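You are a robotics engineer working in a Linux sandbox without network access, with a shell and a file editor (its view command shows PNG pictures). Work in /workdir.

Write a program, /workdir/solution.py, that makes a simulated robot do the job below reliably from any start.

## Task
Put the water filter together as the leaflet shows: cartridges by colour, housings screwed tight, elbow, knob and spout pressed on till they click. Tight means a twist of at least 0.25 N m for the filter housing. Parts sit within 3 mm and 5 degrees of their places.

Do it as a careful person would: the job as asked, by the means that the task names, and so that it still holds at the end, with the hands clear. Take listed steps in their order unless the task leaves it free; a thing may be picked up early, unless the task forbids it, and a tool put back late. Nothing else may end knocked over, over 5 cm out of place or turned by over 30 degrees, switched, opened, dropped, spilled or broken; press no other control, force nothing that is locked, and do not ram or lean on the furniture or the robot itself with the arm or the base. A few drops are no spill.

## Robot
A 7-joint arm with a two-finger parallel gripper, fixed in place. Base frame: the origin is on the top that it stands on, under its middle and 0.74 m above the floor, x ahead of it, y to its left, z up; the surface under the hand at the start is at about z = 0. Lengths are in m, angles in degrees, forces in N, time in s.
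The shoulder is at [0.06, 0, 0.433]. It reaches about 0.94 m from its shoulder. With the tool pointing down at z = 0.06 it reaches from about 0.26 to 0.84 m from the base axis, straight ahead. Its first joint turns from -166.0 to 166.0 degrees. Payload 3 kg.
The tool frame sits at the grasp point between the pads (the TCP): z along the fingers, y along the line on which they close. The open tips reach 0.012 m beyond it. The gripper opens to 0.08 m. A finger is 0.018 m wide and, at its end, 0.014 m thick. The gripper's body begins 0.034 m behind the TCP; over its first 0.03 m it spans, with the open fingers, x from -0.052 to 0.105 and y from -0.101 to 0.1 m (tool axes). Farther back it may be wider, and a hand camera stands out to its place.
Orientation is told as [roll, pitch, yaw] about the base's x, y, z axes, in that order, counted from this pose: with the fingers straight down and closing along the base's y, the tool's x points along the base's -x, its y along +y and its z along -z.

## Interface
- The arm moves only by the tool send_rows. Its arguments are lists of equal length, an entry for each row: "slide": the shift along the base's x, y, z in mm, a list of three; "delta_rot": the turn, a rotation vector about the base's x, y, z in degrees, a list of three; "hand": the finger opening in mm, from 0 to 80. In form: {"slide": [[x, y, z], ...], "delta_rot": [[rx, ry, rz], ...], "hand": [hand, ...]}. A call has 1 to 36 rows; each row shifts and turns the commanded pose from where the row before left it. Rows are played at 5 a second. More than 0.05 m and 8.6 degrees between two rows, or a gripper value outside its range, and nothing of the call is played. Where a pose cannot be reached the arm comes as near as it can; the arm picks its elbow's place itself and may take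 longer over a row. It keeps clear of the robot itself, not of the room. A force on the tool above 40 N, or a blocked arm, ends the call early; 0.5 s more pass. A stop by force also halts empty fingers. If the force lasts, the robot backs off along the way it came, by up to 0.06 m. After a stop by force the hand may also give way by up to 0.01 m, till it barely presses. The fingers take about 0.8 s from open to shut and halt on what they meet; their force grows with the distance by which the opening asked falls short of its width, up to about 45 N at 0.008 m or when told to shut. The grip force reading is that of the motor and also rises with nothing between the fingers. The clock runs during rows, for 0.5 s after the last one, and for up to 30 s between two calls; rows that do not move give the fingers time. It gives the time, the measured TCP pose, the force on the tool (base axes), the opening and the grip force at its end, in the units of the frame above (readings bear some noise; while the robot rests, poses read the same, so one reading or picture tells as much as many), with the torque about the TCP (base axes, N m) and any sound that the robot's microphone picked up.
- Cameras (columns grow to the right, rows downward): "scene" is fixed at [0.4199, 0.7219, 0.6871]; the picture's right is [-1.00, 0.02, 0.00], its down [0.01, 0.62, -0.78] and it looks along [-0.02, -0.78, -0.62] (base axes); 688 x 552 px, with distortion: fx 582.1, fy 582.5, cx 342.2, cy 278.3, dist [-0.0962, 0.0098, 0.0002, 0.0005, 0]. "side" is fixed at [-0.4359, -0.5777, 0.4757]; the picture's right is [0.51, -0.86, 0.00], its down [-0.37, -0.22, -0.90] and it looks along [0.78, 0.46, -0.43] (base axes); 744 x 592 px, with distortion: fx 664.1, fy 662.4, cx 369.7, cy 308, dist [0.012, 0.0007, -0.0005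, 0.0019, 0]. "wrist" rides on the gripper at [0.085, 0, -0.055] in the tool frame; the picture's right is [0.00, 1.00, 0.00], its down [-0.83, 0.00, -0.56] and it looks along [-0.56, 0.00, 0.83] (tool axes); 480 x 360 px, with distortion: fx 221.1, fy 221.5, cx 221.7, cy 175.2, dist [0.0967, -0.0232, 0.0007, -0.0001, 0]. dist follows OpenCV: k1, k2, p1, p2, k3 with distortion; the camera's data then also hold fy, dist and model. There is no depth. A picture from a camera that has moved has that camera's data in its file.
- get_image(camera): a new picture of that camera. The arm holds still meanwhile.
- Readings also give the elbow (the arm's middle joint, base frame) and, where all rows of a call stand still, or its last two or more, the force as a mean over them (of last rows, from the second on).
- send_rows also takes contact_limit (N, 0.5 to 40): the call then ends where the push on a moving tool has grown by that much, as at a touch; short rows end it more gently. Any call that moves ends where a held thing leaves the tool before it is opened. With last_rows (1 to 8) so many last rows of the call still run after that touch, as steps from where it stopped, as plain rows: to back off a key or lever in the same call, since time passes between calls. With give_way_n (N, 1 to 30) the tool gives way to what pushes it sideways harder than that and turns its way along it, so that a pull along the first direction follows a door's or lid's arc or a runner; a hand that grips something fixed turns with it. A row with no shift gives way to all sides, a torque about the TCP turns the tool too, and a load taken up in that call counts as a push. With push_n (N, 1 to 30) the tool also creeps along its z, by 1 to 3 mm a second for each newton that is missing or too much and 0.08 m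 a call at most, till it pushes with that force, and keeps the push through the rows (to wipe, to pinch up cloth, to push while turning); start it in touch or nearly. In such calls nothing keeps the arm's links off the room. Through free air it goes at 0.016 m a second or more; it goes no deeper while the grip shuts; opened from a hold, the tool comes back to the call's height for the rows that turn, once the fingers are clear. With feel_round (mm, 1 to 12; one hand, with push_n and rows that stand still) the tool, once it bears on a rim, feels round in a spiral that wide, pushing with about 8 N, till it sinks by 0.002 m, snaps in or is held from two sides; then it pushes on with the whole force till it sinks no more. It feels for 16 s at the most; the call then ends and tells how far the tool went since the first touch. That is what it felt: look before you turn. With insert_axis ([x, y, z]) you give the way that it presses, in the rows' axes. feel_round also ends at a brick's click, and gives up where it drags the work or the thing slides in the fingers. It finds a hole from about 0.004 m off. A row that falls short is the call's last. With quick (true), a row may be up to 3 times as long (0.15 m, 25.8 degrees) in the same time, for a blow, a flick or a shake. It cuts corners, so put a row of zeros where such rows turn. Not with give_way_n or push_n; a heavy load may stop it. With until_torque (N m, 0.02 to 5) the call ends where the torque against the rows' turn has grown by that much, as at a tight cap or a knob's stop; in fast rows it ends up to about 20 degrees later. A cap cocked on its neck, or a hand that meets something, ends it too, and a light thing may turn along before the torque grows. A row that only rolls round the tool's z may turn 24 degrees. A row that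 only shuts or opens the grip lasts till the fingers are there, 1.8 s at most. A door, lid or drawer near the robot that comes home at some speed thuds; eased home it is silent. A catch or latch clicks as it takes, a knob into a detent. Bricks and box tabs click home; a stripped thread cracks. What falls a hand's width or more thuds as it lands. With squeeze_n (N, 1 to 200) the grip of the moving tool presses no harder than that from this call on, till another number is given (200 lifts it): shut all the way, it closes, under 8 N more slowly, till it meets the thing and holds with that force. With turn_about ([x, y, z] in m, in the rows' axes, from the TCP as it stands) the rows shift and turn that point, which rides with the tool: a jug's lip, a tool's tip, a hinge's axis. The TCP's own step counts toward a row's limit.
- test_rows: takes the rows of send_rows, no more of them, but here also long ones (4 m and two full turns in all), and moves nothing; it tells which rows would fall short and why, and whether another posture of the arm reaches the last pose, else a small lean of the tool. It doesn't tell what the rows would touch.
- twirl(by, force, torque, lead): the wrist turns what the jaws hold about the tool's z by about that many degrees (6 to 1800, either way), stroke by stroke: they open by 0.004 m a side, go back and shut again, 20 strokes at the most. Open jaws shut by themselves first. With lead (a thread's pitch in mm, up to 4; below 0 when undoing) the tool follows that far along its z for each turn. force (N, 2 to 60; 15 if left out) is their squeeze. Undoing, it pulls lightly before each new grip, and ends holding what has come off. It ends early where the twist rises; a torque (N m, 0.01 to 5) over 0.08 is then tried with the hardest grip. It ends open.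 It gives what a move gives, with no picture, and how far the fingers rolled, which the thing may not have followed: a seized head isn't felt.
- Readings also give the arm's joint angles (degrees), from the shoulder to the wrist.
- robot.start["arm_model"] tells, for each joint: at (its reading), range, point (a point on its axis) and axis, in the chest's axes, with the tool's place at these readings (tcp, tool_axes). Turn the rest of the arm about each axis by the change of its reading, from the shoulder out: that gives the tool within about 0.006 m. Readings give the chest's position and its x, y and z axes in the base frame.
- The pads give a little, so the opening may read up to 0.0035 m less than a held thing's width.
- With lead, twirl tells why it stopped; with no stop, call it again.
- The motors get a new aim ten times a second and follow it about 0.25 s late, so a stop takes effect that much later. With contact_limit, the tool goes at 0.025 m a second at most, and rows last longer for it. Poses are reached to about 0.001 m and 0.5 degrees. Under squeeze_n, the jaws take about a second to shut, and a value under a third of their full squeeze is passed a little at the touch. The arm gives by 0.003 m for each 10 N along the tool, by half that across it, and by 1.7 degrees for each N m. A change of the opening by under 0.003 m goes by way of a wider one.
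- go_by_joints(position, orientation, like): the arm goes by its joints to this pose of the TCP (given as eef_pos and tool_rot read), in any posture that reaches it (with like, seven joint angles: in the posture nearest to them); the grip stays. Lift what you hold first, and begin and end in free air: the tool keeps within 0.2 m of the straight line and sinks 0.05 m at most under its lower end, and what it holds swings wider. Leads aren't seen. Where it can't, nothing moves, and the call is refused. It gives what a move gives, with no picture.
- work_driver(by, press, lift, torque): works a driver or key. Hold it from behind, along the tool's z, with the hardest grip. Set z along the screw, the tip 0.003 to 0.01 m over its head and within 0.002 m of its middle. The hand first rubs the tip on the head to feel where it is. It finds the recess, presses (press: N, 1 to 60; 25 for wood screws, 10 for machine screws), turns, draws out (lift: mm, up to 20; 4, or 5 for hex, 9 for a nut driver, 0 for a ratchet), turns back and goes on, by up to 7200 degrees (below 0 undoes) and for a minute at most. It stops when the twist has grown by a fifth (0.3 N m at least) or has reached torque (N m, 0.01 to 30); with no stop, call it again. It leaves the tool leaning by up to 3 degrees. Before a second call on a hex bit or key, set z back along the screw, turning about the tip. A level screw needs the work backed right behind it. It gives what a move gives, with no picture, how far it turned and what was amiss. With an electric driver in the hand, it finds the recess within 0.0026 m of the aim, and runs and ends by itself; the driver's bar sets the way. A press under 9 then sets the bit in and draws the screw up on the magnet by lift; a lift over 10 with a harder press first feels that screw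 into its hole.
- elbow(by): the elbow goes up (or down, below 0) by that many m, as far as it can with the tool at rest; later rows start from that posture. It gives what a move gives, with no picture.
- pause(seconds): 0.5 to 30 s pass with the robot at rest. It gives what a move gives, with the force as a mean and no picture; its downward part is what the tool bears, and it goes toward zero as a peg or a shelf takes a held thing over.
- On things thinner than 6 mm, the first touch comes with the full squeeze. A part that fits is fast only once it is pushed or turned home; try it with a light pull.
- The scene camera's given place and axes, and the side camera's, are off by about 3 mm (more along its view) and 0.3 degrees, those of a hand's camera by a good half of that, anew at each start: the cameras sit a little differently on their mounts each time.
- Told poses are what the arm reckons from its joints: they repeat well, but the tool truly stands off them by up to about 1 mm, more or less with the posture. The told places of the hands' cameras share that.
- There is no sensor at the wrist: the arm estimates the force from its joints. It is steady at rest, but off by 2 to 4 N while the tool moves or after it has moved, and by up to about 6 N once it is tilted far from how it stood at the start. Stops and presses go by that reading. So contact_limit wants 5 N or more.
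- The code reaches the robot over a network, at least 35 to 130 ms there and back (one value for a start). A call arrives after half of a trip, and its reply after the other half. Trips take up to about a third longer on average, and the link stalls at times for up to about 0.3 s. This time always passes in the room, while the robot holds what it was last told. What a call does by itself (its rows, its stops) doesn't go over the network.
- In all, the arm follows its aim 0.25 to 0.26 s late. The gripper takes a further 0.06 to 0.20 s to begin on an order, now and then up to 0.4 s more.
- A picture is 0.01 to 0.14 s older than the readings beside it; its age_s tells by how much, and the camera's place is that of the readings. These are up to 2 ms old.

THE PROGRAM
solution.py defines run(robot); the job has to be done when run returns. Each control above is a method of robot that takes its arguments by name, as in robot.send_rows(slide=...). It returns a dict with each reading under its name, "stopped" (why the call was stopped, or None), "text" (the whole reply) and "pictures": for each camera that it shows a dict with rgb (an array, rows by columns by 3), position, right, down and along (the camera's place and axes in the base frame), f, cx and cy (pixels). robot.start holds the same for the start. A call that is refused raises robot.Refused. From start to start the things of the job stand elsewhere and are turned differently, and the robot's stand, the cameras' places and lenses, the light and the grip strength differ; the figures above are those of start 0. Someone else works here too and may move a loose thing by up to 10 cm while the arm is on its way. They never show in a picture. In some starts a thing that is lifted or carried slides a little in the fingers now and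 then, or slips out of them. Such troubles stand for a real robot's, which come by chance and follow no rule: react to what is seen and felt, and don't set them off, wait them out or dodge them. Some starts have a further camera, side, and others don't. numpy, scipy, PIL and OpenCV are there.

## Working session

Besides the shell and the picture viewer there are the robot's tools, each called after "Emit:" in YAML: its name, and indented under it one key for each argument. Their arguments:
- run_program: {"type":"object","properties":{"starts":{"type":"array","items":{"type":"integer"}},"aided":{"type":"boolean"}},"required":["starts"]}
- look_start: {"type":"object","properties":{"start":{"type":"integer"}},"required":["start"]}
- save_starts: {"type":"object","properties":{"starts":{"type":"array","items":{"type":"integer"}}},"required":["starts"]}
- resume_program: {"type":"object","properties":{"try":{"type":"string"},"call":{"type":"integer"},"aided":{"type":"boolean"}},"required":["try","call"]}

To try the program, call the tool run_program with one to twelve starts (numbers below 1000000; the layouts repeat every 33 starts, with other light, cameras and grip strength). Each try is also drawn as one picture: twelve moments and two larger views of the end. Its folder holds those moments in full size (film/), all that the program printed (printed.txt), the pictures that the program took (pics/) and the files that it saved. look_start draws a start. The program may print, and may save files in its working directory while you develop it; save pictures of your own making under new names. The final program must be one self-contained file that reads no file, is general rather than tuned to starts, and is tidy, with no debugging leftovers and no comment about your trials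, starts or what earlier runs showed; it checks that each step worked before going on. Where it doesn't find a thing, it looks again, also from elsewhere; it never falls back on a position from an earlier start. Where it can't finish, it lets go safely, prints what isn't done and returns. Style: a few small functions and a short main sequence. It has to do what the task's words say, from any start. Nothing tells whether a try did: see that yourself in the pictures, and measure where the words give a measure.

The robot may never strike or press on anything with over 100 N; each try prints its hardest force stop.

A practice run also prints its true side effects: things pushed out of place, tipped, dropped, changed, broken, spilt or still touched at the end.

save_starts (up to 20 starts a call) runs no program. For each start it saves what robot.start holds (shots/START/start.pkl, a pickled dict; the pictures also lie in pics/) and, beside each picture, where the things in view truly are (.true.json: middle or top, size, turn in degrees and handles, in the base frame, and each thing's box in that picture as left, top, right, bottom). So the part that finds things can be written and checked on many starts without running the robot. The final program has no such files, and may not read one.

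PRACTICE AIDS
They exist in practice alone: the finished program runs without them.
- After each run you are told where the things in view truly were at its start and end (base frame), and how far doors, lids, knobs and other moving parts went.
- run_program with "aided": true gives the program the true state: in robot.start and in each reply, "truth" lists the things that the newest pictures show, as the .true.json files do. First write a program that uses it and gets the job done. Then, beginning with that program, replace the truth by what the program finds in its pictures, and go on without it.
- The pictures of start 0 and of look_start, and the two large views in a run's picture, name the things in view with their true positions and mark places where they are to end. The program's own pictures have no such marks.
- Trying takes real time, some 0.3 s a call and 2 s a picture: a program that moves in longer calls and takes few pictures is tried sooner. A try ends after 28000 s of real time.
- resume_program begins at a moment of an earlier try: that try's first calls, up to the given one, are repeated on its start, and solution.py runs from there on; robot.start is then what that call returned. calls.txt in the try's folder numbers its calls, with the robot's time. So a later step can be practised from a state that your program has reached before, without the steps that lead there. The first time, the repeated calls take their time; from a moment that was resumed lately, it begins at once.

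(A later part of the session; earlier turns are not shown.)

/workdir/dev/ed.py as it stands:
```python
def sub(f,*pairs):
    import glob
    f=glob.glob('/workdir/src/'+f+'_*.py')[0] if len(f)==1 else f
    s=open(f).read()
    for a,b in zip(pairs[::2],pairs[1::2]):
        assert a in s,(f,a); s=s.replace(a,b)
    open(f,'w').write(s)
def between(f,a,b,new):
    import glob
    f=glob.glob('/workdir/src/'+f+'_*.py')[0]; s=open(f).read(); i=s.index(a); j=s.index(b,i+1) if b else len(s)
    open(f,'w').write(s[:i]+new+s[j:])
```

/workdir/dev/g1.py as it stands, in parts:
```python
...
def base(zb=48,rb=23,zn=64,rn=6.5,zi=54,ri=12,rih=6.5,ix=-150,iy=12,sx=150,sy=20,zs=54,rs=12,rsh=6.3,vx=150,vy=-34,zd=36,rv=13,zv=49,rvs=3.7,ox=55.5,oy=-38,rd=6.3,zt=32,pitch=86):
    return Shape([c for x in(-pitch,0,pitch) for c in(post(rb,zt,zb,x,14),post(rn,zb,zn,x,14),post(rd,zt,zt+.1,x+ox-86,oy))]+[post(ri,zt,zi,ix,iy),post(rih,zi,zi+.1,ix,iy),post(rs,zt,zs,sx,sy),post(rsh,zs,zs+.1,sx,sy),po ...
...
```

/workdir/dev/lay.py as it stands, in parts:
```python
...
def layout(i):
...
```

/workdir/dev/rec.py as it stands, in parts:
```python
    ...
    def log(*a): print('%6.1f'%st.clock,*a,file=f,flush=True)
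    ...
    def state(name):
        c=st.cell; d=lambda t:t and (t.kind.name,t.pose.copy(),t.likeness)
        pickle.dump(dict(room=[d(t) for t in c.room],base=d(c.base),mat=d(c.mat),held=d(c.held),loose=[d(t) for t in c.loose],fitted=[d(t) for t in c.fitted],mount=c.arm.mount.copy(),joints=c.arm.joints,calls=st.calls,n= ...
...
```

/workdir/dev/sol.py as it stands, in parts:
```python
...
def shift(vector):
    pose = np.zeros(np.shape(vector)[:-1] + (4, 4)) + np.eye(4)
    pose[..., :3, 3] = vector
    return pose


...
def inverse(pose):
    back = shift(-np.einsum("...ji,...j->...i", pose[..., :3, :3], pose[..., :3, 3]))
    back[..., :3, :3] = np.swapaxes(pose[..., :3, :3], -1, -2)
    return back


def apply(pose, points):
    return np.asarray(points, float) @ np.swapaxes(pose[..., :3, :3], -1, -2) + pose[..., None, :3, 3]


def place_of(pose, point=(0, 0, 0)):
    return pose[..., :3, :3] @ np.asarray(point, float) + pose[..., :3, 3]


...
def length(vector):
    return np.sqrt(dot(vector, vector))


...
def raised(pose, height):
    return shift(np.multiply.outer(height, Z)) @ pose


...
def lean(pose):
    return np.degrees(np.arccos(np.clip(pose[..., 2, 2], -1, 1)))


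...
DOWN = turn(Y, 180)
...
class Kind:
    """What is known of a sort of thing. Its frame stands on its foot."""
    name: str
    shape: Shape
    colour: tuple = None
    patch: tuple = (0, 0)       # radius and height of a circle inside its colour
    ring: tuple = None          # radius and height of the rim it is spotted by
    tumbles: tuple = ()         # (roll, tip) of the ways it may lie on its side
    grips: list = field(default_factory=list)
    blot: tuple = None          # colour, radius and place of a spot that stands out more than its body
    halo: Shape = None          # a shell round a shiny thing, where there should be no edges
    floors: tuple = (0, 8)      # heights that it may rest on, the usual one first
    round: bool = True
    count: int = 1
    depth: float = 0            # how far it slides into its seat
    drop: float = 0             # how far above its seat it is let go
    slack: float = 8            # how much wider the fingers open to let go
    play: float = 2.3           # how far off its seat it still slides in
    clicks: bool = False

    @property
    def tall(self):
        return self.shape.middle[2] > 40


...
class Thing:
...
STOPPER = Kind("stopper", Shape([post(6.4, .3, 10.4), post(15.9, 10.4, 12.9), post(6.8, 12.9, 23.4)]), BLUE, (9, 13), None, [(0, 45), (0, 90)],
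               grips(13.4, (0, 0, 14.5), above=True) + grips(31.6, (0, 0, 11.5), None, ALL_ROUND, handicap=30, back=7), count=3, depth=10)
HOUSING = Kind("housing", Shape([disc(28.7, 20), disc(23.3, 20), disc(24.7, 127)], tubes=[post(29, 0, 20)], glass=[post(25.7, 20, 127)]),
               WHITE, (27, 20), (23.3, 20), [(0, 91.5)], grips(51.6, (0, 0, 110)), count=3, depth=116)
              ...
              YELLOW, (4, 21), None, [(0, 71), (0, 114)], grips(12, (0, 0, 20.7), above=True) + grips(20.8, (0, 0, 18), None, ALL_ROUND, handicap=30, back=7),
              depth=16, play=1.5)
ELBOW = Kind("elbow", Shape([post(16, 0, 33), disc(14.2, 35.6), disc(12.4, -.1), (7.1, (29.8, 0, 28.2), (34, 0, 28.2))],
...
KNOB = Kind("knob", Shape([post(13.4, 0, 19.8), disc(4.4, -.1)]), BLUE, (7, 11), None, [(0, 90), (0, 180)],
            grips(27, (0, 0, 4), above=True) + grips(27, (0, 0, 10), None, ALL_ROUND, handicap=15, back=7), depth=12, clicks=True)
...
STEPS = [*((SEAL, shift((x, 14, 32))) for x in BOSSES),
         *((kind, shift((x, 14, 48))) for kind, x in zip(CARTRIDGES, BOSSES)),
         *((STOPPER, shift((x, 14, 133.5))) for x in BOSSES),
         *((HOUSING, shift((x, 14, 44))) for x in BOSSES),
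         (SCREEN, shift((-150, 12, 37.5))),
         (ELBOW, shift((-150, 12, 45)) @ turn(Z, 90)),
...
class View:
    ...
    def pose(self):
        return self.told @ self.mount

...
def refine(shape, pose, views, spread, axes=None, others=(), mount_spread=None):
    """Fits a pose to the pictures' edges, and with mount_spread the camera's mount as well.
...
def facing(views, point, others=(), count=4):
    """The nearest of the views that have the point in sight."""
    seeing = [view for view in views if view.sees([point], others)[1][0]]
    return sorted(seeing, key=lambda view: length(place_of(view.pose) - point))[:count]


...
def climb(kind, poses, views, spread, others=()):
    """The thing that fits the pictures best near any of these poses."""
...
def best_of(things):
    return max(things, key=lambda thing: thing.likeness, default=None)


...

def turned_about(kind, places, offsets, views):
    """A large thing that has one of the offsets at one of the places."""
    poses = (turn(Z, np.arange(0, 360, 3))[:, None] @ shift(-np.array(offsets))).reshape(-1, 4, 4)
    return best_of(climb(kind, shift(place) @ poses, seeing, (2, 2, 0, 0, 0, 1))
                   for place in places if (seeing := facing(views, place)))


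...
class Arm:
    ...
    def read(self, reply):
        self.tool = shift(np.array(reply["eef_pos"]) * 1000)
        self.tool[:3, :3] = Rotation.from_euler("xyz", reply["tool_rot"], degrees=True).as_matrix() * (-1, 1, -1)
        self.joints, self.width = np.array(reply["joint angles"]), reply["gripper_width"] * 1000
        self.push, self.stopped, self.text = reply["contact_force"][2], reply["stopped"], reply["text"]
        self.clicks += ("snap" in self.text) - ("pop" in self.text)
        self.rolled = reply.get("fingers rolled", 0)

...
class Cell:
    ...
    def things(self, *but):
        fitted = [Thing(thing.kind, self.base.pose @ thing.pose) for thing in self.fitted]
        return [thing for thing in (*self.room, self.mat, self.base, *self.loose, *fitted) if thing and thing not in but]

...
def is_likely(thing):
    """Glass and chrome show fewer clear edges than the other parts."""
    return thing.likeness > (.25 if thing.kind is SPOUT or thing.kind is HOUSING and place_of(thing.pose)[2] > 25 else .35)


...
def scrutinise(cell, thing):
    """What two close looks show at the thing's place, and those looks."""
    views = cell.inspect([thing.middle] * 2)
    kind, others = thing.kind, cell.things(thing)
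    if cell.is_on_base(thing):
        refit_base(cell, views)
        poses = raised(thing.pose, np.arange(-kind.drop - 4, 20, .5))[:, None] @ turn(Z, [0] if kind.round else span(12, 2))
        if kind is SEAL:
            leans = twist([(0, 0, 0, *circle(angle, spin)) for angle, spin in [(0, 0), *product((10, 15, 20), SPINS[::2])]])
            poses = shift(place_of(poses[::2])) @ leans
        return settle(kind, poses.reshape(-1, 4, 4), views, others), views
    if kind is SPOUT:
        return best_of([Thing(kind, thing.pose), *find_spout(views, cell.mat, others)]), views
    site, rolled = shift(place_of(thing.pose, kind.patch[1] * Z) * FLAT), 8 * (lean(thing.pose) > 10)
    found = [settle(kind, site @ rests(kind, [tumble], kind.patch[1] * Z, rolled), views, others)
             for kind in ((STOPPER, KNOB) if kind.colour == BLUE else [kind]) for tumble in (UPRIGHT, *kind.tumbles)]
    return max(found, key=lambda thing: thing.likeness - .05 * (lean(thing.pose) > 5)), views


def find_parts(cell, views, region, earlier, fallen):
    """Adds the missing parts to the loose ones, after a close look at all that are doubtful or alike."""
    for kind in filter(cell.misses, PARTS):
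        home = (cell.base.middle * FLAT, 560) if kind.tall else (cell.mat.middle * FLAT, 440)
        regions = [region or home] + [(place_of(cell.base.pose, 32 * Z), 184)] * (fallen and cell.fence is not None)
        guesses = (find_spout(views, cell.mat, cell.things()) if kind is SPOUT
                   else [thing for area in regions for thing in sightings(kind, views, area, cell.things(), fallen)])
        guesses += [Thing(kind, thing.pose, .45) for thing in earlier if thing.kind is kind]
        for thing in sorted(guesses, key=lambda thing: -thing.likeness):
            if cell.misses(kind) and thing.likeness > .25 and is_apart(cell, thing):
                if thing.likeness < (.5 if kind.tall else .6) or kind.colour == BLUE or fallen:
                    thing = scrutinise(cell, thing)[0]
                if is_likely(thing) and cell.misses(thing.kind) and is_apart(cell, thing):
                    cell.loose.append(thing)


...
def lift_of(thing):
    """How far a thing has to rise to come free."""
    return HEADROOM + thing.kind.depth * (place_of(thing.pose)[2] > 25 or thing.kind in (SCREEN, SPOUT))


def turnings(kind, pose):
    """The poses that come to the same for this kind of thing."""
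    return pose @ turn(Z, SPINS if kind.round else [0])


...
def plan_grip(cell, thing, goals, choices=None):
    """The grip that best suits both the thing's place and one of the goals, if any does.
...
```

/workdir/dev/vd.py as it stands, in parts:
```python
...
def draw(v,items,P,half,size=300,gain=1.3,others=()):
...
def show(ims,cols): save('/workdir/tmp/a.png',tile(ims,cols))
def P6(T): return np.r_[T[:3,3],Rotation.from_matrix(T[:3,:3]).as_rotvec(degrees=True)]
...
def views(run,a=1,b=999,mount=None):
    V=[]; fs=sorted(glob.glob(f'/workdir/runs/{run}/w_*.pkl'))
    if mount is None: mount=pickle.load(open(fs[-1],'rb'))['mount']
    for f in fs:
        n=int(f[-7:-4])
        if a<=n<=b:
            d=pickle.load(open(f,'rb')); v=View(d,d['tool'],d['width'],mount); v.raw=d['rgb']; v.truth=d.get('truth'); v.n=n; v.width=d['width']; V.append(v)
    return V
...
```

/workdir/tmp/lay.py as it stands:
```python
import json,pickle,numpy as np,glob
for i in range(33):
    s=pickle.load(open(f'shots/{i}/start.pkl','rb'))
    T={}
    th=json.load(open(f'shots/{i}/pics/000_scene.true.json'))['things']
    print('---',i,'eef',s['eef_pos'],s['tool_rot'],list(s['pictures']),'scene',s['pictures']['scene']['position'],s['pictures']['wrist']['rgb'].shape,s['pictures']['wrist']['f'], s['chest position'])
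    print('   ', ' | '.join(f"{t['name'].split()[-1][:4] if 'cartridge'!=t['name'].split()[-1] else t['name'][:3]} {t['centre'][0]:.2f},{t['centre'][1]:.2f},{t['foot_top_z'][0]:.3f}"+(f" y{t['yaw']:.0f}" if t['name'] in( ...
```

View /workdir/tmp/a.png

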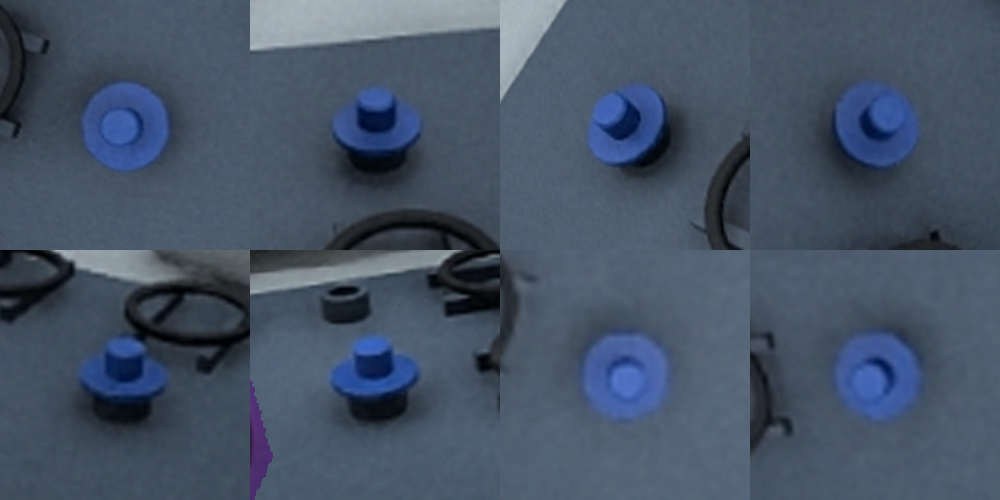

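```bash
cd /workdir/dev; python3 - <<'E'
from ed import *
sub('b','''    round: bool = True
''','''    holders: tuple = ()         # where its foot is in the mat's holders
    round: bool = True
''',
'''None, ALL_ROUND, handicap=30, back=7), count=3, depth=10)''','''None, ALL_ROUND, handicap=30, back=7),
               holders=[(72.4, y, 10) for y in (-90, 0, 90)], count=3, depth=10)''',
'''              depth=16, play=1.5)''','''              holders=[(128.4, -90, 10.4)], depth=16, play=1.5)''')
sub('d','''def turned_about(''','''def in_holders(kind, views, mat, region, others):
    """Things of this kind as they would stand in the mat's holders in the region."""
    middle, reach = region
    poses = [mat.pose @ shift(holder) for holder in kind.holders]
    return [climb(kind, pose[None], seeing, (1.5, 1.5, 0, 0, 0, 0), others) for pose in poses
            if length((place_of(pose) - middle) * FLAT) < reach and (seeing := facing(views, place_of(pose, 25 * Z), others))]


def turned_about(''')
sub('h','''    site, rolled = shift(place_of(thing.pose, kind.patch[1] * Z) * FLAT), 8 * (lean(thing.pose) > 10)
''','''    for held in filter(is_likely, in_holders(kind, views, cell.mat, (thing.middle, 10), others)):
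        return held, views
    site, rolled = shift(place_of(thing.pose, kind.patch[1] * Z) * FLAT), 8 * (lean(thing.pose) > 10)
''',
'''        guesses += [Thing(kind, thing.pose, .45)''','''        guesses += in_holders(kind, views, cell.mat, regions[0], cell.things())
        guesses += [Thing(kind, thing.pose, .45)''')
sub('h','''    for held in filter(is_likely, in_holders(kind, views, cell.mat, (thing.middle, 10), others)):
        return held, views
''','''    standing = best_of(in_holders(kind, views, cell.mat, (thing.middle, 10), others))
    if standing and is_likely(standing):
        return standing, views
''')
sub('i','''    """How far a thing has to rise to come free."""
    return HEADROOM + thing.kind.depth * (place_of(thing.pose)[2] > 25 or thing.kind in (SCREEN, SPOUT))''',
'''    """How far a thing has to rise to come free. One that stands higher than on the mat is in a holder or a seat."""
    return HEADROOM + thing.kind.depth * (place_of(thing.pose)[2] > (9 if lean(thing.pose) < 20 else 25))''')
E
cat > q54.py <<'E'
from lay import *
for i in range(33):
    r=layout(i)
    if not r: print(i,'no'); continue
    mat,T=r
    for t in T:
        p=apply(inverse(mat),[np.array(t['centre'])*1000])[0]
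        d=min(length((p-h)*FLAT) for h in [*STOPPER.holders,*SCREEN.holders])
        if (d<22 and 'spout' not in t['name']) or t['tilt']>5: print(i,t['name'],p.round(1),'d %.0f'%d,t['tilt'],t['foot_top_z'])
for run in ['029_start160','029_start159','029_start163','029_start164','029_start167','029_start165']:
    c=state(run); V=views(run,1,23)
    for k in (STOPPER,SCREEN):
        print(run,k.name,[(t.pose[:3,3].round(1).tolist(),round(t.likeness,2)) for t in in_holders(k,V,c.mat,EVERYWHERE,c.things())])
c=state('029_start160'); V=views('029_start160',1,80)
t=in_holders(STOPPER,V,c.mat,(np.array([315,76,0]),10),c.things())[0]
p=refine(STOPPER.shape,t.pose,facing(V,t.middle+15*Z,count=8),(1.5,1.5,2,1,1,0),others=c.things()); print(t.likeness,P6(t.pose),P6(p))
c.fitted=[Thing(k,s) for k,s in STEPS[:8]]; c.loose=[x for x in c.loose if x.kind not in (SEAL,STOPPER,*CARTRIDGES)]+[t]
pl=plan_grip(c,t,turnings(STOPPER,c.base.pose@STEPS[8][1])); print(pl and (P6(pl[0]),pl[1]),lift_of(t))
E
OMP_NUM_THREADS=1 timeout 250 python3 q54.py
```

```text
2 inlet elbow [ 165.7 -104.4   25. ] d 40 17 [-0.001, 0.05]
9 inlet elbow [ 199.9 -102.6   14. ] d 73 90 [-0.008, 0.036]
10 inlet elbow [166.1 -24.1  24. ] d 76 16 [0.0, 0.049]
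14 cartridge stopper [ 75.7 -26.4  20. ] d 27 6 [0.006, 0.035]
14 inlet elbow [192.   -0.4  14. ] d 110 90 [-0.008, 0.036]
16 inlet screen [110.7 -65.   17. ] d 31 71 [-0.002, 0.036]
28 cartridge stopper [72.  0. 22.] d 0 0 [0.01, 0.034]
32 inlet elbow [188.   36.7  14. ] d 121 90 [-0.007, 0.035]
029_start160 stopper [([225.6, 75.5, 10.0], np.float64(0.2)), ([314.3, 75.5, 10.0], np.float64(0.57)), ([403.8, 76.2, 10.0], np.float64(0.23))]
029_start160 screen [([226.0, 18.1, 10.4], np.float64(-0.26))]
029_start159 stopper [([0.3, -247.2, 10.0], np.float64(0.24)), ([64.2, -309.3, 10.0], np.float64(0.26)), ([126.8, -373.7, 10.0], np.float64(0.3))]
029_start159 screen [([-39.5, -285.8, 10.4], np.float64(-0.09))]
029_start163 stopper [([225.5, -25.1, 10.0], np.float64(0.2)), ([315.7, -24.8, 10.0], np.float64(0.22)), ([403.3, -23.3, 10.0], np.float64(0.2))]
029_start163 screen [([225.9, -81.6, 10.4], np.float64(-0.13))]
029_start164 stopper [([172.2, -167.7, 10.0], np.float64(0.2)), ([262.2, -165.9, 10.0], np.float64(0.18)), ([351.6, -165.1, 10.0], np.float64(0.22))]
029_start164 screen [([173.4, -223.9, 10.4], np.float64(-0.26))]
029_start167 stopper [([71.3, -248.0, 10.0], np.float64(0.18)), ([135.0, -310.6, 10.0], np.float64(0.2)), ([198.3, -374.4, 10.0], np.float64(0.3))]
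029_start167 screen [([30.8, -286.3, 10.4], np.float64(-0.02))]
029_start165 stopper [([87.8, -244.1, 10.0], np.float64(0.18)), ([149.7, -309.2, 10.0], np.float64(0.26)), ([211.9, -375.0, 10.0], np.float64(0.29))]
029_start165 screen [([47.3, -282.4, 10.4], np.float64(-0.09))]
0.6665155256942491 [314.43  76.12  10.     0.     0.   -89.9 ] [314.42  75.96   9.84  -0.06  -0.06 -89.9 ]
(array([  -0.09,    0.51,   28.23,  132.67, -111.32,   11.61]), 13.4) 22
```

```bash
cd /workdir/dev; cat > q55.py <<'E'
from vd import *
import sys
ims=[]
for s in range(159,171):
    run=f'029_start{s}'
    fs=sorted(glob.glob(f'/workdir/runs/{run}/fit_16.pkl'))
    if not fs: continue
    c=state(run,'fit_16'); V=views(run,c.d['n']-14,999)
    seat=c.base.pose@STEPS[14][1]; P=place_of(seat,10*Z); others=[t for t in c.things() if t.kind is not KNOB]
    S=facing(V,P+12*Z,others,4)
    t=climb(KNOB,raised(seat,np.arange(-3,12,.5)),S,(1,1,1,1,1,0),others)
    print(s,len(S),'knob off',P6(inverse(seat)@t.pose)[:5].round(1),'L%.2f'%t.likeness)
    v=max(S,key=lambda v:lean(v.pose@DOWN))
    ims.append(draw(v,[],P,45,240))
show(ims,4)
E
OMP_NUM_THREADS=1 timeout 250 python3 q55.py; cd ..; for s in 159 161 162 163 164 165 166 167 168 169 170; do echo -n "$s snaps $(grep -ac 'snap' runs/029_start$s/log.txt) pops $(grep -ac 'pop' runs/029_start$s/log.txt) cracks $(grep -ac 'crack' runs/029_start$s/log.txt) "; grep -a "twir" runs/029_start$s/log.txt | grep -ao "rose to the torque[^;]*\|fingers rolled: [0-9.]*" | tr '\n' ' ' | cut -c1-200; echo; done; grep -a twir runs/029_start159/log.txt | cut -c1-420 | head -2; grep -a -B3 -A3 "40" runs/029_start16[458]/log.txt | grep -a "stopped.*\(over\|above\|exceed\)" | cut -c1-300
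```

```text
159 4 knob off [ 0.7  0.6 -0.5  0.2 -1.4] L0.57
161 4 knob off [ 1.6  0.3  4.4  1.1 -1.8] L0.15
162 4 knob off [-0.8 -0.2 -0.   0.8  0.1] L0.21
163 4 knob off [ 0.9  1.3  0.6  2.7 -3.3] L0.70
164 4 knob off [ 0.9  1.4  0.2 -2.   0.6] L0.48
165 4 knob off [ 0.6  0.7 -0.4  0.5 -0.7] L0.22
166 4 knob off [-0.1  0.3 -0.2 -2.8 -1.7] L0.25
167 4 knob off [ 0.4  1.5  0.5 -2.   1.5] L0.56
168 4 knob off [0.8 0.9 1.1 1.9 0. ] L0.54
169 4 knob off [ 0.6 -0.2 -0.4 -1.2 -0.6] L0.21
170 4 knob off [-0.5  0.2 -0.8  0.7  1.5] L0.52
159 snaps 3 pops 0 cracks 0 fingers rolled: 1052.0 rose to the torque asked for fingers rolled: 1052.0 rose to the torque asked for fingers rolled: 1090.0 fingers rolled: 1.0 rose to the torque asked for 

161 snaps 3 pops 0 cracks 0 fingers rolled: 1080.0 fingers rolled: 11.0 rose to the torque asked for fingers rolled: 1041.0 rose to the torque asked for fingers rolled: 1042.0 rose to the torque asked for 

162 snaps 3 pops 0 cracks 0 fingers rolled: 1042.0 rose to the torque asked for fingers rolled: 1041.0 rose to the torque asked for fingers rolled: 1080.0 fingers rolled: 11.0 rose to the torque asked for 

163 snaps 3 pops 0 cracks 0 fingers rolled: 1052.0 rose to the torque asked for fingers rolled: 1080.0 fingers rolled: 2.0 rose to the torque asked for fingers rolled: 1080.0 fingers rolled: 11.0 rose to the torque asked for 

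164 snaps 3 pops 0 cracks 0 fingers rolled: 1051.0 rose to the torque asked for fingers rolled: 1051.0 rose to the torque asked for fingers rolled: 1041.0 rose to the torque asked for 

165 snaps 3 pops 0 cracks 0 fingers rolled: 1080.0 fingers rolled: 2.0 rose to the torque asked for fingers rolled: 1052.0 rose to the torque asked for fingers rolled: 1080.0 fingers rolled: 2.0 rose to the torque asked for 

166 snaps 3 pops 0 cracks 0 fingers rolled: 1052.0 rose to the torque asked for fingers rolled: 1052.0 rose to the torque asked for fingers rolled: 1042.0 rose to the torque asked for 

167 snaps 3 pops 0 cracks 0 fingers rolled: 1042.0 rose to the torque asked for fingers rolled: 1080.0 fingers rolled: 1.0 rose to the torque asked for fingers rolled: 1042.0 rose to the torque asked for 

168 snaps 3 pops 0 cracks 0 fingers rolled: 1080.0 fingers rolled: 8.0 rose to the torque asked for fingers rolled: 1042.0 rose to the torque asked for fingers rolled: 1052.0 rose to the torque asked for 

169 snaps 3 pops 0 cracks 0 fingers rolled: 1042.0 rose to the torque asked for fingers rolled: 1052.0 rose to the torque asked for fingers rolled: 1052.0 rose to the torque asked for 

170 snaps 3 pops 0 cracks 0 fingers rolled: 1042.0 rose to the torque asked for fingers rolled: 1052.0 rose to the torque asked for fingers rolled: 1042.0 rose to the torque asked for 

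 980.9 #616 twir {'by': 1500, 'force': 30, 'torque': 0.42, 'lead': 2.7} | p 422.5 -78.3 143.8 r -0 0 -92 F 1 2 0 w 66.1 fingers rolled: 1052.0 strokes: 8 stopped: the twist at the wrist rose to the torque asked for
1131.0 #667 twir {'by': 1500, 'force': 30, 'torque': 0.42, 'lead': 2.7} | p 371.6 -147.6 143.4 r -0 -0 -115 F 0 1 2 w 66.1 fingers rolled: 1052.0 strokes: 8 stopped: the twist at the wrist rose to the torque asked for
```

View /workdir/tmp/a.png

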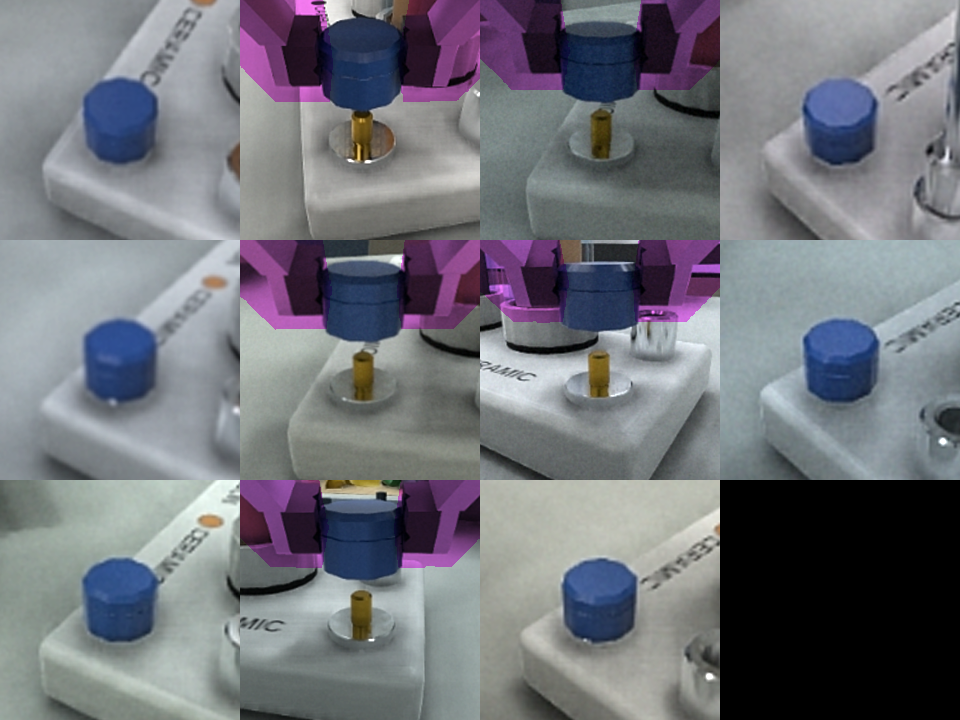

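```bash
cd /workdir/dev; cat > q55.py <<'E'
from vd import *
import sys
ims=[]
for run in sorted(os.path.basename(p) for p in glob.glob('/workdir/runs/%s_start*'%sys.argv[1])):
    if not glob.glob(f'/workdir/runs/{run}/fit_16.pkl'): continue
    c=state(run,'fit_16'); V=views(run,state(run,'fit_15').d['n']-1,999)
    seat=c.base.pose@STEPS[14][1]; P=place_of(seat,10*Z); others=[t for t in c.things() if t.kind is not KNOB]
    S=facing(V,P+12*Z,others,4)
    t=climb(KNOB,raised(seat,np.arange(-3,12,.5)),S,(1,1,1,1,1,0),others)
    print(run,len(S),'knob off',P6(inverse(seat)@t.pose)[:5].round(1),'L%.2f'%t.likeness)
    ims.append(draw(max(S,key=lambda v:v.n),[],P,45,200))
show(ims,6)
E
OMP_NUM_THREADS=1 timeout 250 python3 q55.py 029 &
cat > q56.py <<'E'
from vd import *
for s in range(159,171):
    run=f'029_start{s}'; c=state(run); V=[v for v in views(run,24,130) if v.width>70]; out=[]
    for h in STOPPER.holders:
        P=place_of(c.mat.pose@shift(h)); S=facing(V,P+25*Z,c.things(),6)
        for a in range(0,len(S)-1,2): out+=[round(float(t.likeness),2) for t in in_holders(STOPPER,S[a:a+2],c.mat,(P,10),c.things())]
    print(s,out)
E
OMP_NUM_THREADS=1 timeout 250 python3 q56.py; wait
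```

```text
029_start159 4 knob off [ 0.4  0.3 -0.9  0.2 -1.3] L0.79
029_start161 4 knob off [ 1.   1.4  0.7  1.8 -1.6] L0.75
029_start162 4 knob off [-0.9  0.2 -1.3  0.1  1. ] L0.76
029_start163 4 knob off [-0.2  0.4 -0.4 -0.3  0.9] L0.77
029_start164 4 knob off [-0.8 -0.1 -1.2 -0.6  1.8] L0.78
029_start165 4 knob off [ 0.2  0.6 -0.8  0.   1.3] L0.77
029_start166 4 knob off [ 0.1  0.4 -0.4  1.6  0.1] L0.75
029_start167 4 knob off [-0.4  0.3 -0.5 -0.8  0.9] L0.78
029_start168 4 knob off [-0.5  0.2 -0.4 -0.2  1.9] L0.79
029_start169 4 knob off [ 0.4  0.6 -1.1  1.1  0.1] L0.81
029_start170 4 knob off [-0.5 -0.5 -0.8 -1.1  1.2] L0.78
159 [0.05, 0.19, 0.06, 0.06, 0.01, 0.07, 0.01, 0.34, 0.2]
160 [0.01, -0.02, -0.01, 0.64, 0.62, 0.55, 0.02, -0.02, 0.02]
161 [0.1, 0.04, 0.05, 0.08, 0.09, 0.12, 0.14, -0.01, 0.03]
162 [0.02, 0.13, 0.03, 0.04, 0.19, 0.05, 0.02, -0.0, 0.13]
163 [0.08, 0.08, 0.02, 0.02, 0.06, 0.04, 0.09, 0.01, 0.02]
164 [0.03, 0.07, 0.02, 0.07, 0.07, 0.12, 0.16, 0.09, 0.05]
165 [-0.0, 0.06, -0.01, -0.03, 0.01, 0.04, -0.04, -0.05, -0.07]
166 [-0.02, -0.07, 0.01, -0.1, 0.1, 0.07, 0.15, 0.03, -0.04]
167 [0.08, 0.04, 0.07, -0.08, 0.1, 0.24, 0.09, 0.08, -0.08]
168 [0.19, -0.04, 0.06, 0.13, -0.04, 0.05, 0.16, 0.04, -0.01]
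169 [0.09, 0.03, -0.04, 0.09, 0.04, 0.08, 0.06, -0.02, -0.1]
170 [0.02, 0.01, -0.04, 0.03, 0.05, -0.02, 0.0, 0.05, 0.04]
```

View /workdir/tmp/a.png

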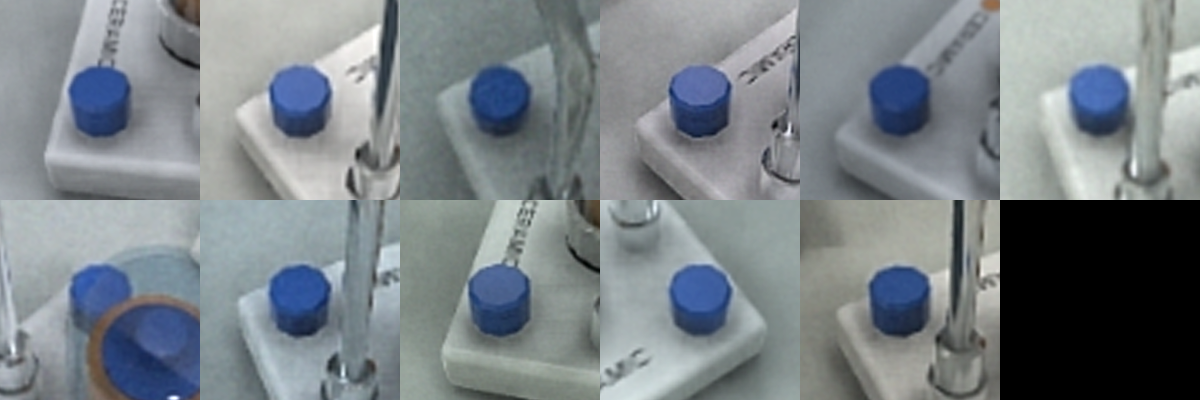

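```bash
cd /workdir; for s in 164 165 168; do grep -a -B4 -A2 "stopped" runs/029_start$s/log.txt | grep -av "F changed by as much\|twist at the\|left the tool" | grep -a -B3 -A1 "stopped" | cut -c1-230 | head -12; echo; done; grep -a -B6 -A12 "no way to grip the seal" runs/029_start168/log.txt | grep -av "      <\|go_b\| view" | cut -c1-200; python3 - <<'E'
import glob,re
for f in sorted(glob.glob('/workdir/runs/029_start*/log.txt')):
    L=open(f,errors='ignore').read().split('\n')
    print(f[-16:-8],[l for l in L if 'real time' in l][-1].strip(), 'refused',sum('REFUSED' in l for l in L),'test',sum('TEST' in l for l in L),'coax',sum('>> coax' in l for l in L),'repos',sum('>> reposition' in l for l in L))
E
```

```text
 211.5 #112 send -1.0 0.1 40.1 n5 | p 325.1 157.7 88.0 r 0 10 105 F 1 -0 -16 w 45.8
 214.5 #113 send 47.8 53.9 -1.2 n8 | p 373.7 210.7 86.8 r 0 10 89 F -0 1 -17 w 45.8
 215.9 #114 send -0.8 0.9 -32.0 n4 | p 373.0 211.7 54.1 r -0 10 90 F 2 1 -17 w 45.8
 217.6 #115 send 0.0 0.0 -10.0 n5 | p 372.6 211.6 46.9 r -0 10 90 F -1 1 -16 w 45.8 stopped in row 5: F passed its limit at 40 N (the readings are from after the stop); 
 219.2 #116 send 0.0 0.0 0.0 n1 | p 373.0 211.0 46.9 r -0 10 90 F 1 0 0 w 53.9

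 301.7    held 3.0 26.5 8.8 lean 415.5 38.7 62.5 lean 0.3 yaw -79.3
 302.6 #186 send 0.2 1.0 -4.3 n1 | p 439.4 26.7 67.8 r 0 -20 60 F 1 -2 2 w 5.3
 303.8 #187 send -0.7 -0.1 -4.3 n3 | p 438.0 26.4 63.6 r 0 -20 60 F 1 -1 2 w 5.3
 304.8 #188 send 0.7 0.2 -4.1 n3 | p 438.2 26.2 62.6 r 0 -20 60 F 2 1 1 w 5.3 stopped in row 3: F passed its limit at 40 N (the readings are from after the stop); 
 304.8 >> lower   False ->  (0s)

 492.6    base 209.6 347.7 -0.9 lean 0.0 yaw -51.4
 494.1 #318 send -0.4 -0.6 -60.1 n4 | p 274.3 288.9 75.4 r 0 0 25 F -2 0 2 w 62.5
 496.2 #319 send 0.1 0.3 -30.8 n8 | p 274.2 288.9 45.3 r 0 0 24 F -2 1 2 w 62.5
 497.4 #320 send -0.1 0.3 -0.7 n2 | p 273.7 289.4 44.6 r 0 0 25 F -4 2 2 w 57.0 stopped in row 2: F passed its limit at 40 N (the readings are from after the stop); 
 498.3 #321 send 0.0 0.0 0.0 n1 | p 273.8 289.1 44.5 r 0 0 25 F -2 1 2 w 61.8

 255.6 >> scrutinise  <seal 178.7 -3.5 16.0 lean 0.0 yaw 12.4 L0.48> -> <seal 176.0 -2.2 16.0 lean 0.0 yaw 2.4 L0.48>  (2s)
 255.6 >> is_seated  <seal 176.0 -2.2 16.0 lean 0.0 yaw 2.4 L0.48> -86.0 14.0 32.0 lean 0.0 yaw 0.0 -> False (0s)
 255.6 >> plan_grip  <seal 176.0 -2.2 16.0 lean 0.0 yaw 2.4 L0.48>  ->  (3s)
 255.6 TROUBLE there is no way to grip the seal
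 259.4 #150 send 0.0 0.0 0.0 n1 | p 319.4 114.8 211.9 r -0 -18 -140 F 0 1 2 w 79.9
 260.1 #151 send 0.0 0.0 0.0 n1 | p 319.4 114.8 211.9 r -0 -18 -140 F -0 1 2 w 79.9
 260.1 >> back_off  ->  (0s)
start159 1524.5 real time 2435 cpu 233 refused 0 test 0 coax 3 repos 2
start160 2400.9 real time 3164 cpu 692 refused 0 test 0 coax 2 repos 0
start161 1367.0 real time 2246 cpu 204 refused 0 test 0 coax 3 repos 0
start162 1547.5 real time 2450 cpu 237 refused 2 test 0 coax 3 repos 0
start163 1444.3 real time 2348 cpu 222 refused 0 test 0 coax 2 repos 0
start164 1612.2 real time 2510 cpu 231 refused 1 test 0 coax 3 repos 2
start165 1383.5 real time 2283 cpu 205 refused 0 test 0 coax 2 repos 0
start166 1377.5 real time 2185 cpu 198 refused 0 test 0 coax 2 repos 0
start167 1419.8 real time 2258 cpu 214 refused 0 test 0 coax 3 repos 0
start168 1496.4 real time 2425 cpu 239 refused 0 test 0 coax 3 repos 1
start169 1373.7 real time 2229 cpu 208 refused 0 test 0 coax 2 repos 0
start170 1427.1 real time 2297 cpu 216 refused 0 test 0 coax 3 repos 1
```

```bash
cd /workdir/dev; python3 - <<'E'
from ed import *
between('d','def in_holders','def turned_about','''def in_holders(kind, views, mat, region, others):
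    """The things of this kind that stand in the mat's holders in the region."""
    middle, reach = region
    found = [climb(kind, pose[None], seeing, (1.5, 1.5, 0, 0, 0, 0), others) for pose in (mat.pose @ shift(foot) for foot in kind.holders)
             if length((place_of(pose) - middle) * FLAT) < reach and (seeing := facing(views, place_of(pose, 25 * Z), others))]
    return [thing for thing in found if thing.likeness > .4]


''')
sub('h','''    standing = best_of(in_holders(kind, views, cell.mat, (thing.middle, 10), others))
    if standing and is_likely(standing):
        return standing, views
''','''    if standing := in_holders(kind, views, cell.mat, (thing.middle, 10), others):
        return standing[0], views
''')
E
cd ..; grep -a "plan_grip  <seal\|choose  seal\|scrutinise  <seal\|TROUBLE\|>> pick  <seal\|>> fit  seal" runs/029_start168/log.txt | cut -c1-200; grep -a "plan_grip  <seal 1[67]" runs/0{26,27,25,24}_start*/log.txt | cut -c1-200 | head -30; cat dev/q41.py 2>/dev/null | head -5
```

```text
  78.0 >> scrutinise  <seal 178.7 -1.5 16.0 lean 0.0 yaw -3.5 L0.52> -> <seal 178.7 -3.5 16.0 lean 0.0 yaw 12.4 L0.48>  (1s)
 239.5 >> plan_grip  <seal 178.7 -3.5 16.0 lean 0.0 yaw 12.4 L0.48>  -> 11.0 -23.9 15.8 lean 45.0 yaw 20.0 4.60 29.7 24.6 -14.0 160.2 -10.5 39.6 -7.0 (3s)
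 239.5 >> choose  seal -86.0 14.0 32.0 lean 0.0 yaw 0.0  -> <seal 178.7 -3.5 16.0 lean 0.0 yaw 12.4 L0.48> (3s)
 255.6 >> scrutinise  <seal 178.7 -3.5 16.0 lean 0.0 yaw 12.4 L0.48> -> <seal 176.0 -2.2 16.0 lean 0.0 yaw 2.4 L0.48>  (2s)
 255.6 >> plan_grip  <seal 176.0 -2.2 16.0 lean 0.0 yaw 2.4 L0.48>  ->  (3s)
 255.6 TROUBLE there is no way to grip the seal
 279.2 >> scrutinise  <seal 178.7 -1.7 16.0 lean 0.0 yaw -6.8 L0.51> -> <seal 178.4 -3.2 16.0 lean 0.0 yaw -6.0 L0.49>  (2s)
 279.2 >> plan_grip  <seal 178.4 -3.2 16.0 lean 0.0 yaw -6.0 L0.49>  -> 15.0 -21.7 15.8 lean 45.0 yaw 30.0 4.60 24.0 24.6 -13.1 159.6 -7.0 40.5 -7.0 (3s)
 279.2 >> choose  seal -86.0 14.0 32.0 lean 0.0 yaw 0.0  -> <seal 178.4 -3.2 16.0 lean 0.0 yaw -6.0 L0.49> (3s)
 291.4 >> scrutinise  <seal 178.4 -3.2 16.0 lean 0.0 yaw -6.0 L0.49> -> <seal 179.1 -2.1 16.0 lean 0.0 yaw 2.5 L0.49>  (2s)
 291.4 >> plan_grip  <seal 179.1 -2.1 16.0 lean 0.0 yaw 2.5 L0.49>  -> 15.0 -21.7 15.8 lean 45.0 yaw 30.0 4.60 29.9 24.6 -14.0 160.1 -10.3 39.8 -7.0 (3s)
 313.2 >> pick  <seal 180.2 -1.7 16.0 lean 0.0 yaw 2.5 L0.49> 15.0 -21.7 15.8 lean 45.0 yaw 30.0 4.60 29.9 24.6 -14.0 160.1 -10.3 39.8 -7.0  ->  (2s)
 333.4 >> scrutinise  <seal 166.4 424.7 49.1 lean 0.2 yaw -1.2 L0.00> -> <seal 165.4 424.3 41.6 lean 10.0 yaw -5.2 L0.85>  (2s)
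 361.5 >> scrutinise  <seal 165.5 424.4 31.1 lean 0.0 yaw -51.3 L0.00> -> <seal 165.2 424.5 33.6 lean 0.0 yaw -7.5 L0.82>  (2s)
 361.5 >> fit  seal -86.0 14.0 32.0 lean 0.0 yaw 0.0 ->  (17s)
 361.5 >> plan_grip  <seal 265.0 -2.1 16.0 lean 0.0 yaw 4.2 L0.67>  -> 5.6 25.7 11.7 lean 20.0 yaw -190.0 4.60 5.6 14.3 0.4 167.7 12.7 18.0 -181.0 (3s)
 361.5 >> choose  seal 0.0 14.0 32.0 lean 0.0 yaw 0.0  -> <seal 265.0 -2.1 16.0 lean 0.0 yaw 4.2 L0.67> (3s)
 380.3 >> scrutinise  <seal 265.0 -2.1 16.0 lean 0.0 yaw 4.2 L0.67> -> <seal 265.9 -2.2 16.0 lean 0.0 yaw 2.5 L0.65>  (2s)
 380.3 >> plan_grip  <seal 265.9 -2.2 16.0 lean 0.0 yaw 2.5 L0.67>  -> 5.6 25.7 11.7 lean 20.0 yaw -190.0 4.60 5.3 14.4 0.4 167.4 14.2 18.2 -181.0 (3s)
 399.1 >> pick  <seal 265.6 -2.2 16.0 lean 0.1 yaw 2.5 L0.67> 5.6 25.7 11.7 lean 20.0 yaw -190.0 4.60 5.3 14.4 0.4 167.4 14.2 18.2 -181.0  ->  (1s)
 417.4 >> scrutinise  <seal 219.6 356.7 50.8 lean 0.3 yaw 38.3 L0.00> -> <seal 220.8 356.9 40.3 lean 10.0 yaw -12.1 L0.74>  (2s)
 443.7 >> scrutinise  <seal 219.9 356.3 31.1 lean 0.0 yaw -51.4 L0.00> -> <seal 220.6 356.7 33.6 lean 0.0 yaw -9.5 L0.80>  (2s)
 443.7 >> fit  seal 0.0 14.0 32.0 lean 0.0 yaw 0.0 ->  (14s)
 443.7 >> choose  seal 86.0 14.0 32.0 lean 0.0 yaw 0.0  -> <seal 355.1 -1.8 16.0 lean 0.0 yaw -6.1 L0.65> (0s)
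 454.3 >> scrutinise  <seal 355.1 -1.8 16.0 lean 0.0 yaw -6.1 L0.65> -> <seal 355.6 -1.6 16.0 lean 0.0 yaw -0.6 L0.71>  (1s)
 454.3 >> plan_grip  <seal 355.6 -1.6 16.0 lean 0.0 yaw -0.6 L0.65>  -> -2.9 26.2 12.4 lean 35.0 yaw 10.0 4.60 6.2 28.0 -0.0 138.8 -2.5 48.2 -1.0 (2s)
 467.6 >> pick  <seal 355.4 -2.1 16.4 lean 0.0 yaw -0.6 L0.65> -2.9 26.2 12.4 lean 35.0 yaw 10.0 4.60 6.2 28.0 -0.0 138.8 -2.5 48.2 -1.0  ->  (1s)
 486.6 >> scrutinise  <seal 274.3 289.7 51.1 lean 0.3 yaw 28.1 L0.00> -> <seal 274.7 289.3 40.6 lean 10.0 yaw 6.9 L0.78>  (1s)
 515.8 >> scrutinise  <seal 274.1 289.2 31.1 lean 0.0 yaw -51.4 L0.00> -> <seal 274.3 288.9 33.6 lean 0.0 yaw -7.5 L0.75>  (2s)
 515.8 >> fit  seal 86.0 14.0 32.0 lean 0.0 yaw 0.0 ->  (8s)
 662.5 TROUBLE the stopper is not where it was
runs/027_start153/log.txt: 313.2 >> plan_grip  <seal 175.1 -101.3 16.0 lean 0.0 yaw 0.7 L0.67>  -> 2.1 26.2 12.3 lean 45.0 yaw 0.0 4.60 0.5 25.6 -12.5 158.3 -6.4 40.8 -7.0 (1s)
runs/027_start153/log.txt: 327.7 >> plan_grip  <seal 174.9 -100.8 16.0 lean 0.0 yaw -1.8 L0.67>  -> -2.5 26.2 12.3 lean 45.0 yaw 10.0 4.60 5.8 25.4 -13.7 159.9 -9.8 39.2 -7.0 (2s)
runs/025_start102/log.txt: 232.5 >> plan_grip  <seal 176.2 -2.8 16.0 lean 0.0 yaw 7.9 L0.51>  -> 11.0 -23.9 15.8 lean 45.0 yaw 20.0 4.60 26.9 24.6 -13.6 160.2 -8.4 39.9 -7.0 (3s)
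runs/025_start102/log.txt: 247.5 >> plan_grip  <seal 174.9 -3.0 16.0 lean 0.0 yaw -2.3 L0.51>  -> 15.0 -21.7 15.8 lean 45.0 yaw 30.0 4.60 26.9 24.5 -13.6 160.4 -8.3 39.7 -7.0 (3s)
runs/025_start104/log.txt: 185.2 >> plan_grip  <seal 174.9 99.8 16.0 lean 0.0 yaw 4.1 L0.59>  -> -2.3 26.3 12.0 lean 50.0 yaw 10.0 4.60 21.9 30.2 7.4 149.2 10.9 50.0 5.0 (2s)
runs/025_start104/log.txt: 197.9 >> plan_grip  <seal 174.6 99.7 16.0 lean 0.0 yaw 2.9 L0.59>  -> 2.1 26.2 12.3 lean 45.0 yaw 0.0 4.60 4.1 27.3 17.9 155.4 9.3 41.7 11.0 (2s)
runs/025_start108/log.txt: 267.3 >> plan_grip  <seal 175.2 -89.0 16.0 lean 0.0 yaw -2.6 L0.65>  -> -6.8 25.5 12.0 lean 50.0 yaw 20.0 4.60 14.8 29.0 -13.4 157.5 -9.9 43.0 -7.0 (2s)
runs/025_start108/log.txt: 293.1 >> plan_grip  <seal 174.1 -91.2 16.0 lean 0.0 yaw -3.7 L0.65>  -> 2.1 26.2 12.3 lean 45.0 yaw 0.0 4.60 -0.4 25.6 -11.8 158.0 -2.4 41.4 -7.0 (2s)
runs/025_start120/log.txt: 322.4 >> plan_grip  <seal 174.6 -103.1 16.0 lean 0.0 yaw -2.8 L0.63>  -> -2.5 26.2 12.3 lean 45.0 yaw 10.0 4.60 4.7 25.5 -13.6 159.7 -9.8 39.4 -7.0 (2s)
runs/025_start120/log.txt: 337.1 >> plan_grip  <seal 176.4 -104.4 16.0 lean 0.0 yaw -3.7 L0.63>  -> -2.5 26.2 12.3 lean 45.0 yaw 10.0 4.60 3.7 25.6 -13.3 159.1 -9.6 39.8 -7.0 (2s)
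runs/025_start131/log.txt: 198.1 >> plan_grip  <seal 171.0 -98.5 16.0 lean 0.0 yaw 12.4 L0.60>  -> 6.6 25.5 12.3 lean 45.0 yaw -10.0 4.60 2.3 25.4 -12.8 159.4 -6.8 39.9 -7.0 (2s)
runs/025_start131/log.txt: 219.6 >> plan_grip  <seal 170.2 -98.2 16.0 lean 0.0 yaw 1.0 L0.60>  -> 2.1 26.2 12.3 lean 45.0 yaw 0.0 4.60 1.4 25.5 -12.7 159.2 -6.1 40.1 -7.0 (2s)
from vd import *
data=pickle.load(open('/workdir/tmp/spouts.pkl','rb'))
def mk(r):
    d=r['d']; v=View(d,d['tool'],d['width'],d['mount']); v.raw=d['rgb']; v.told=inverse(v.tool)@v.told; return v
if __name__=='__main__':
```

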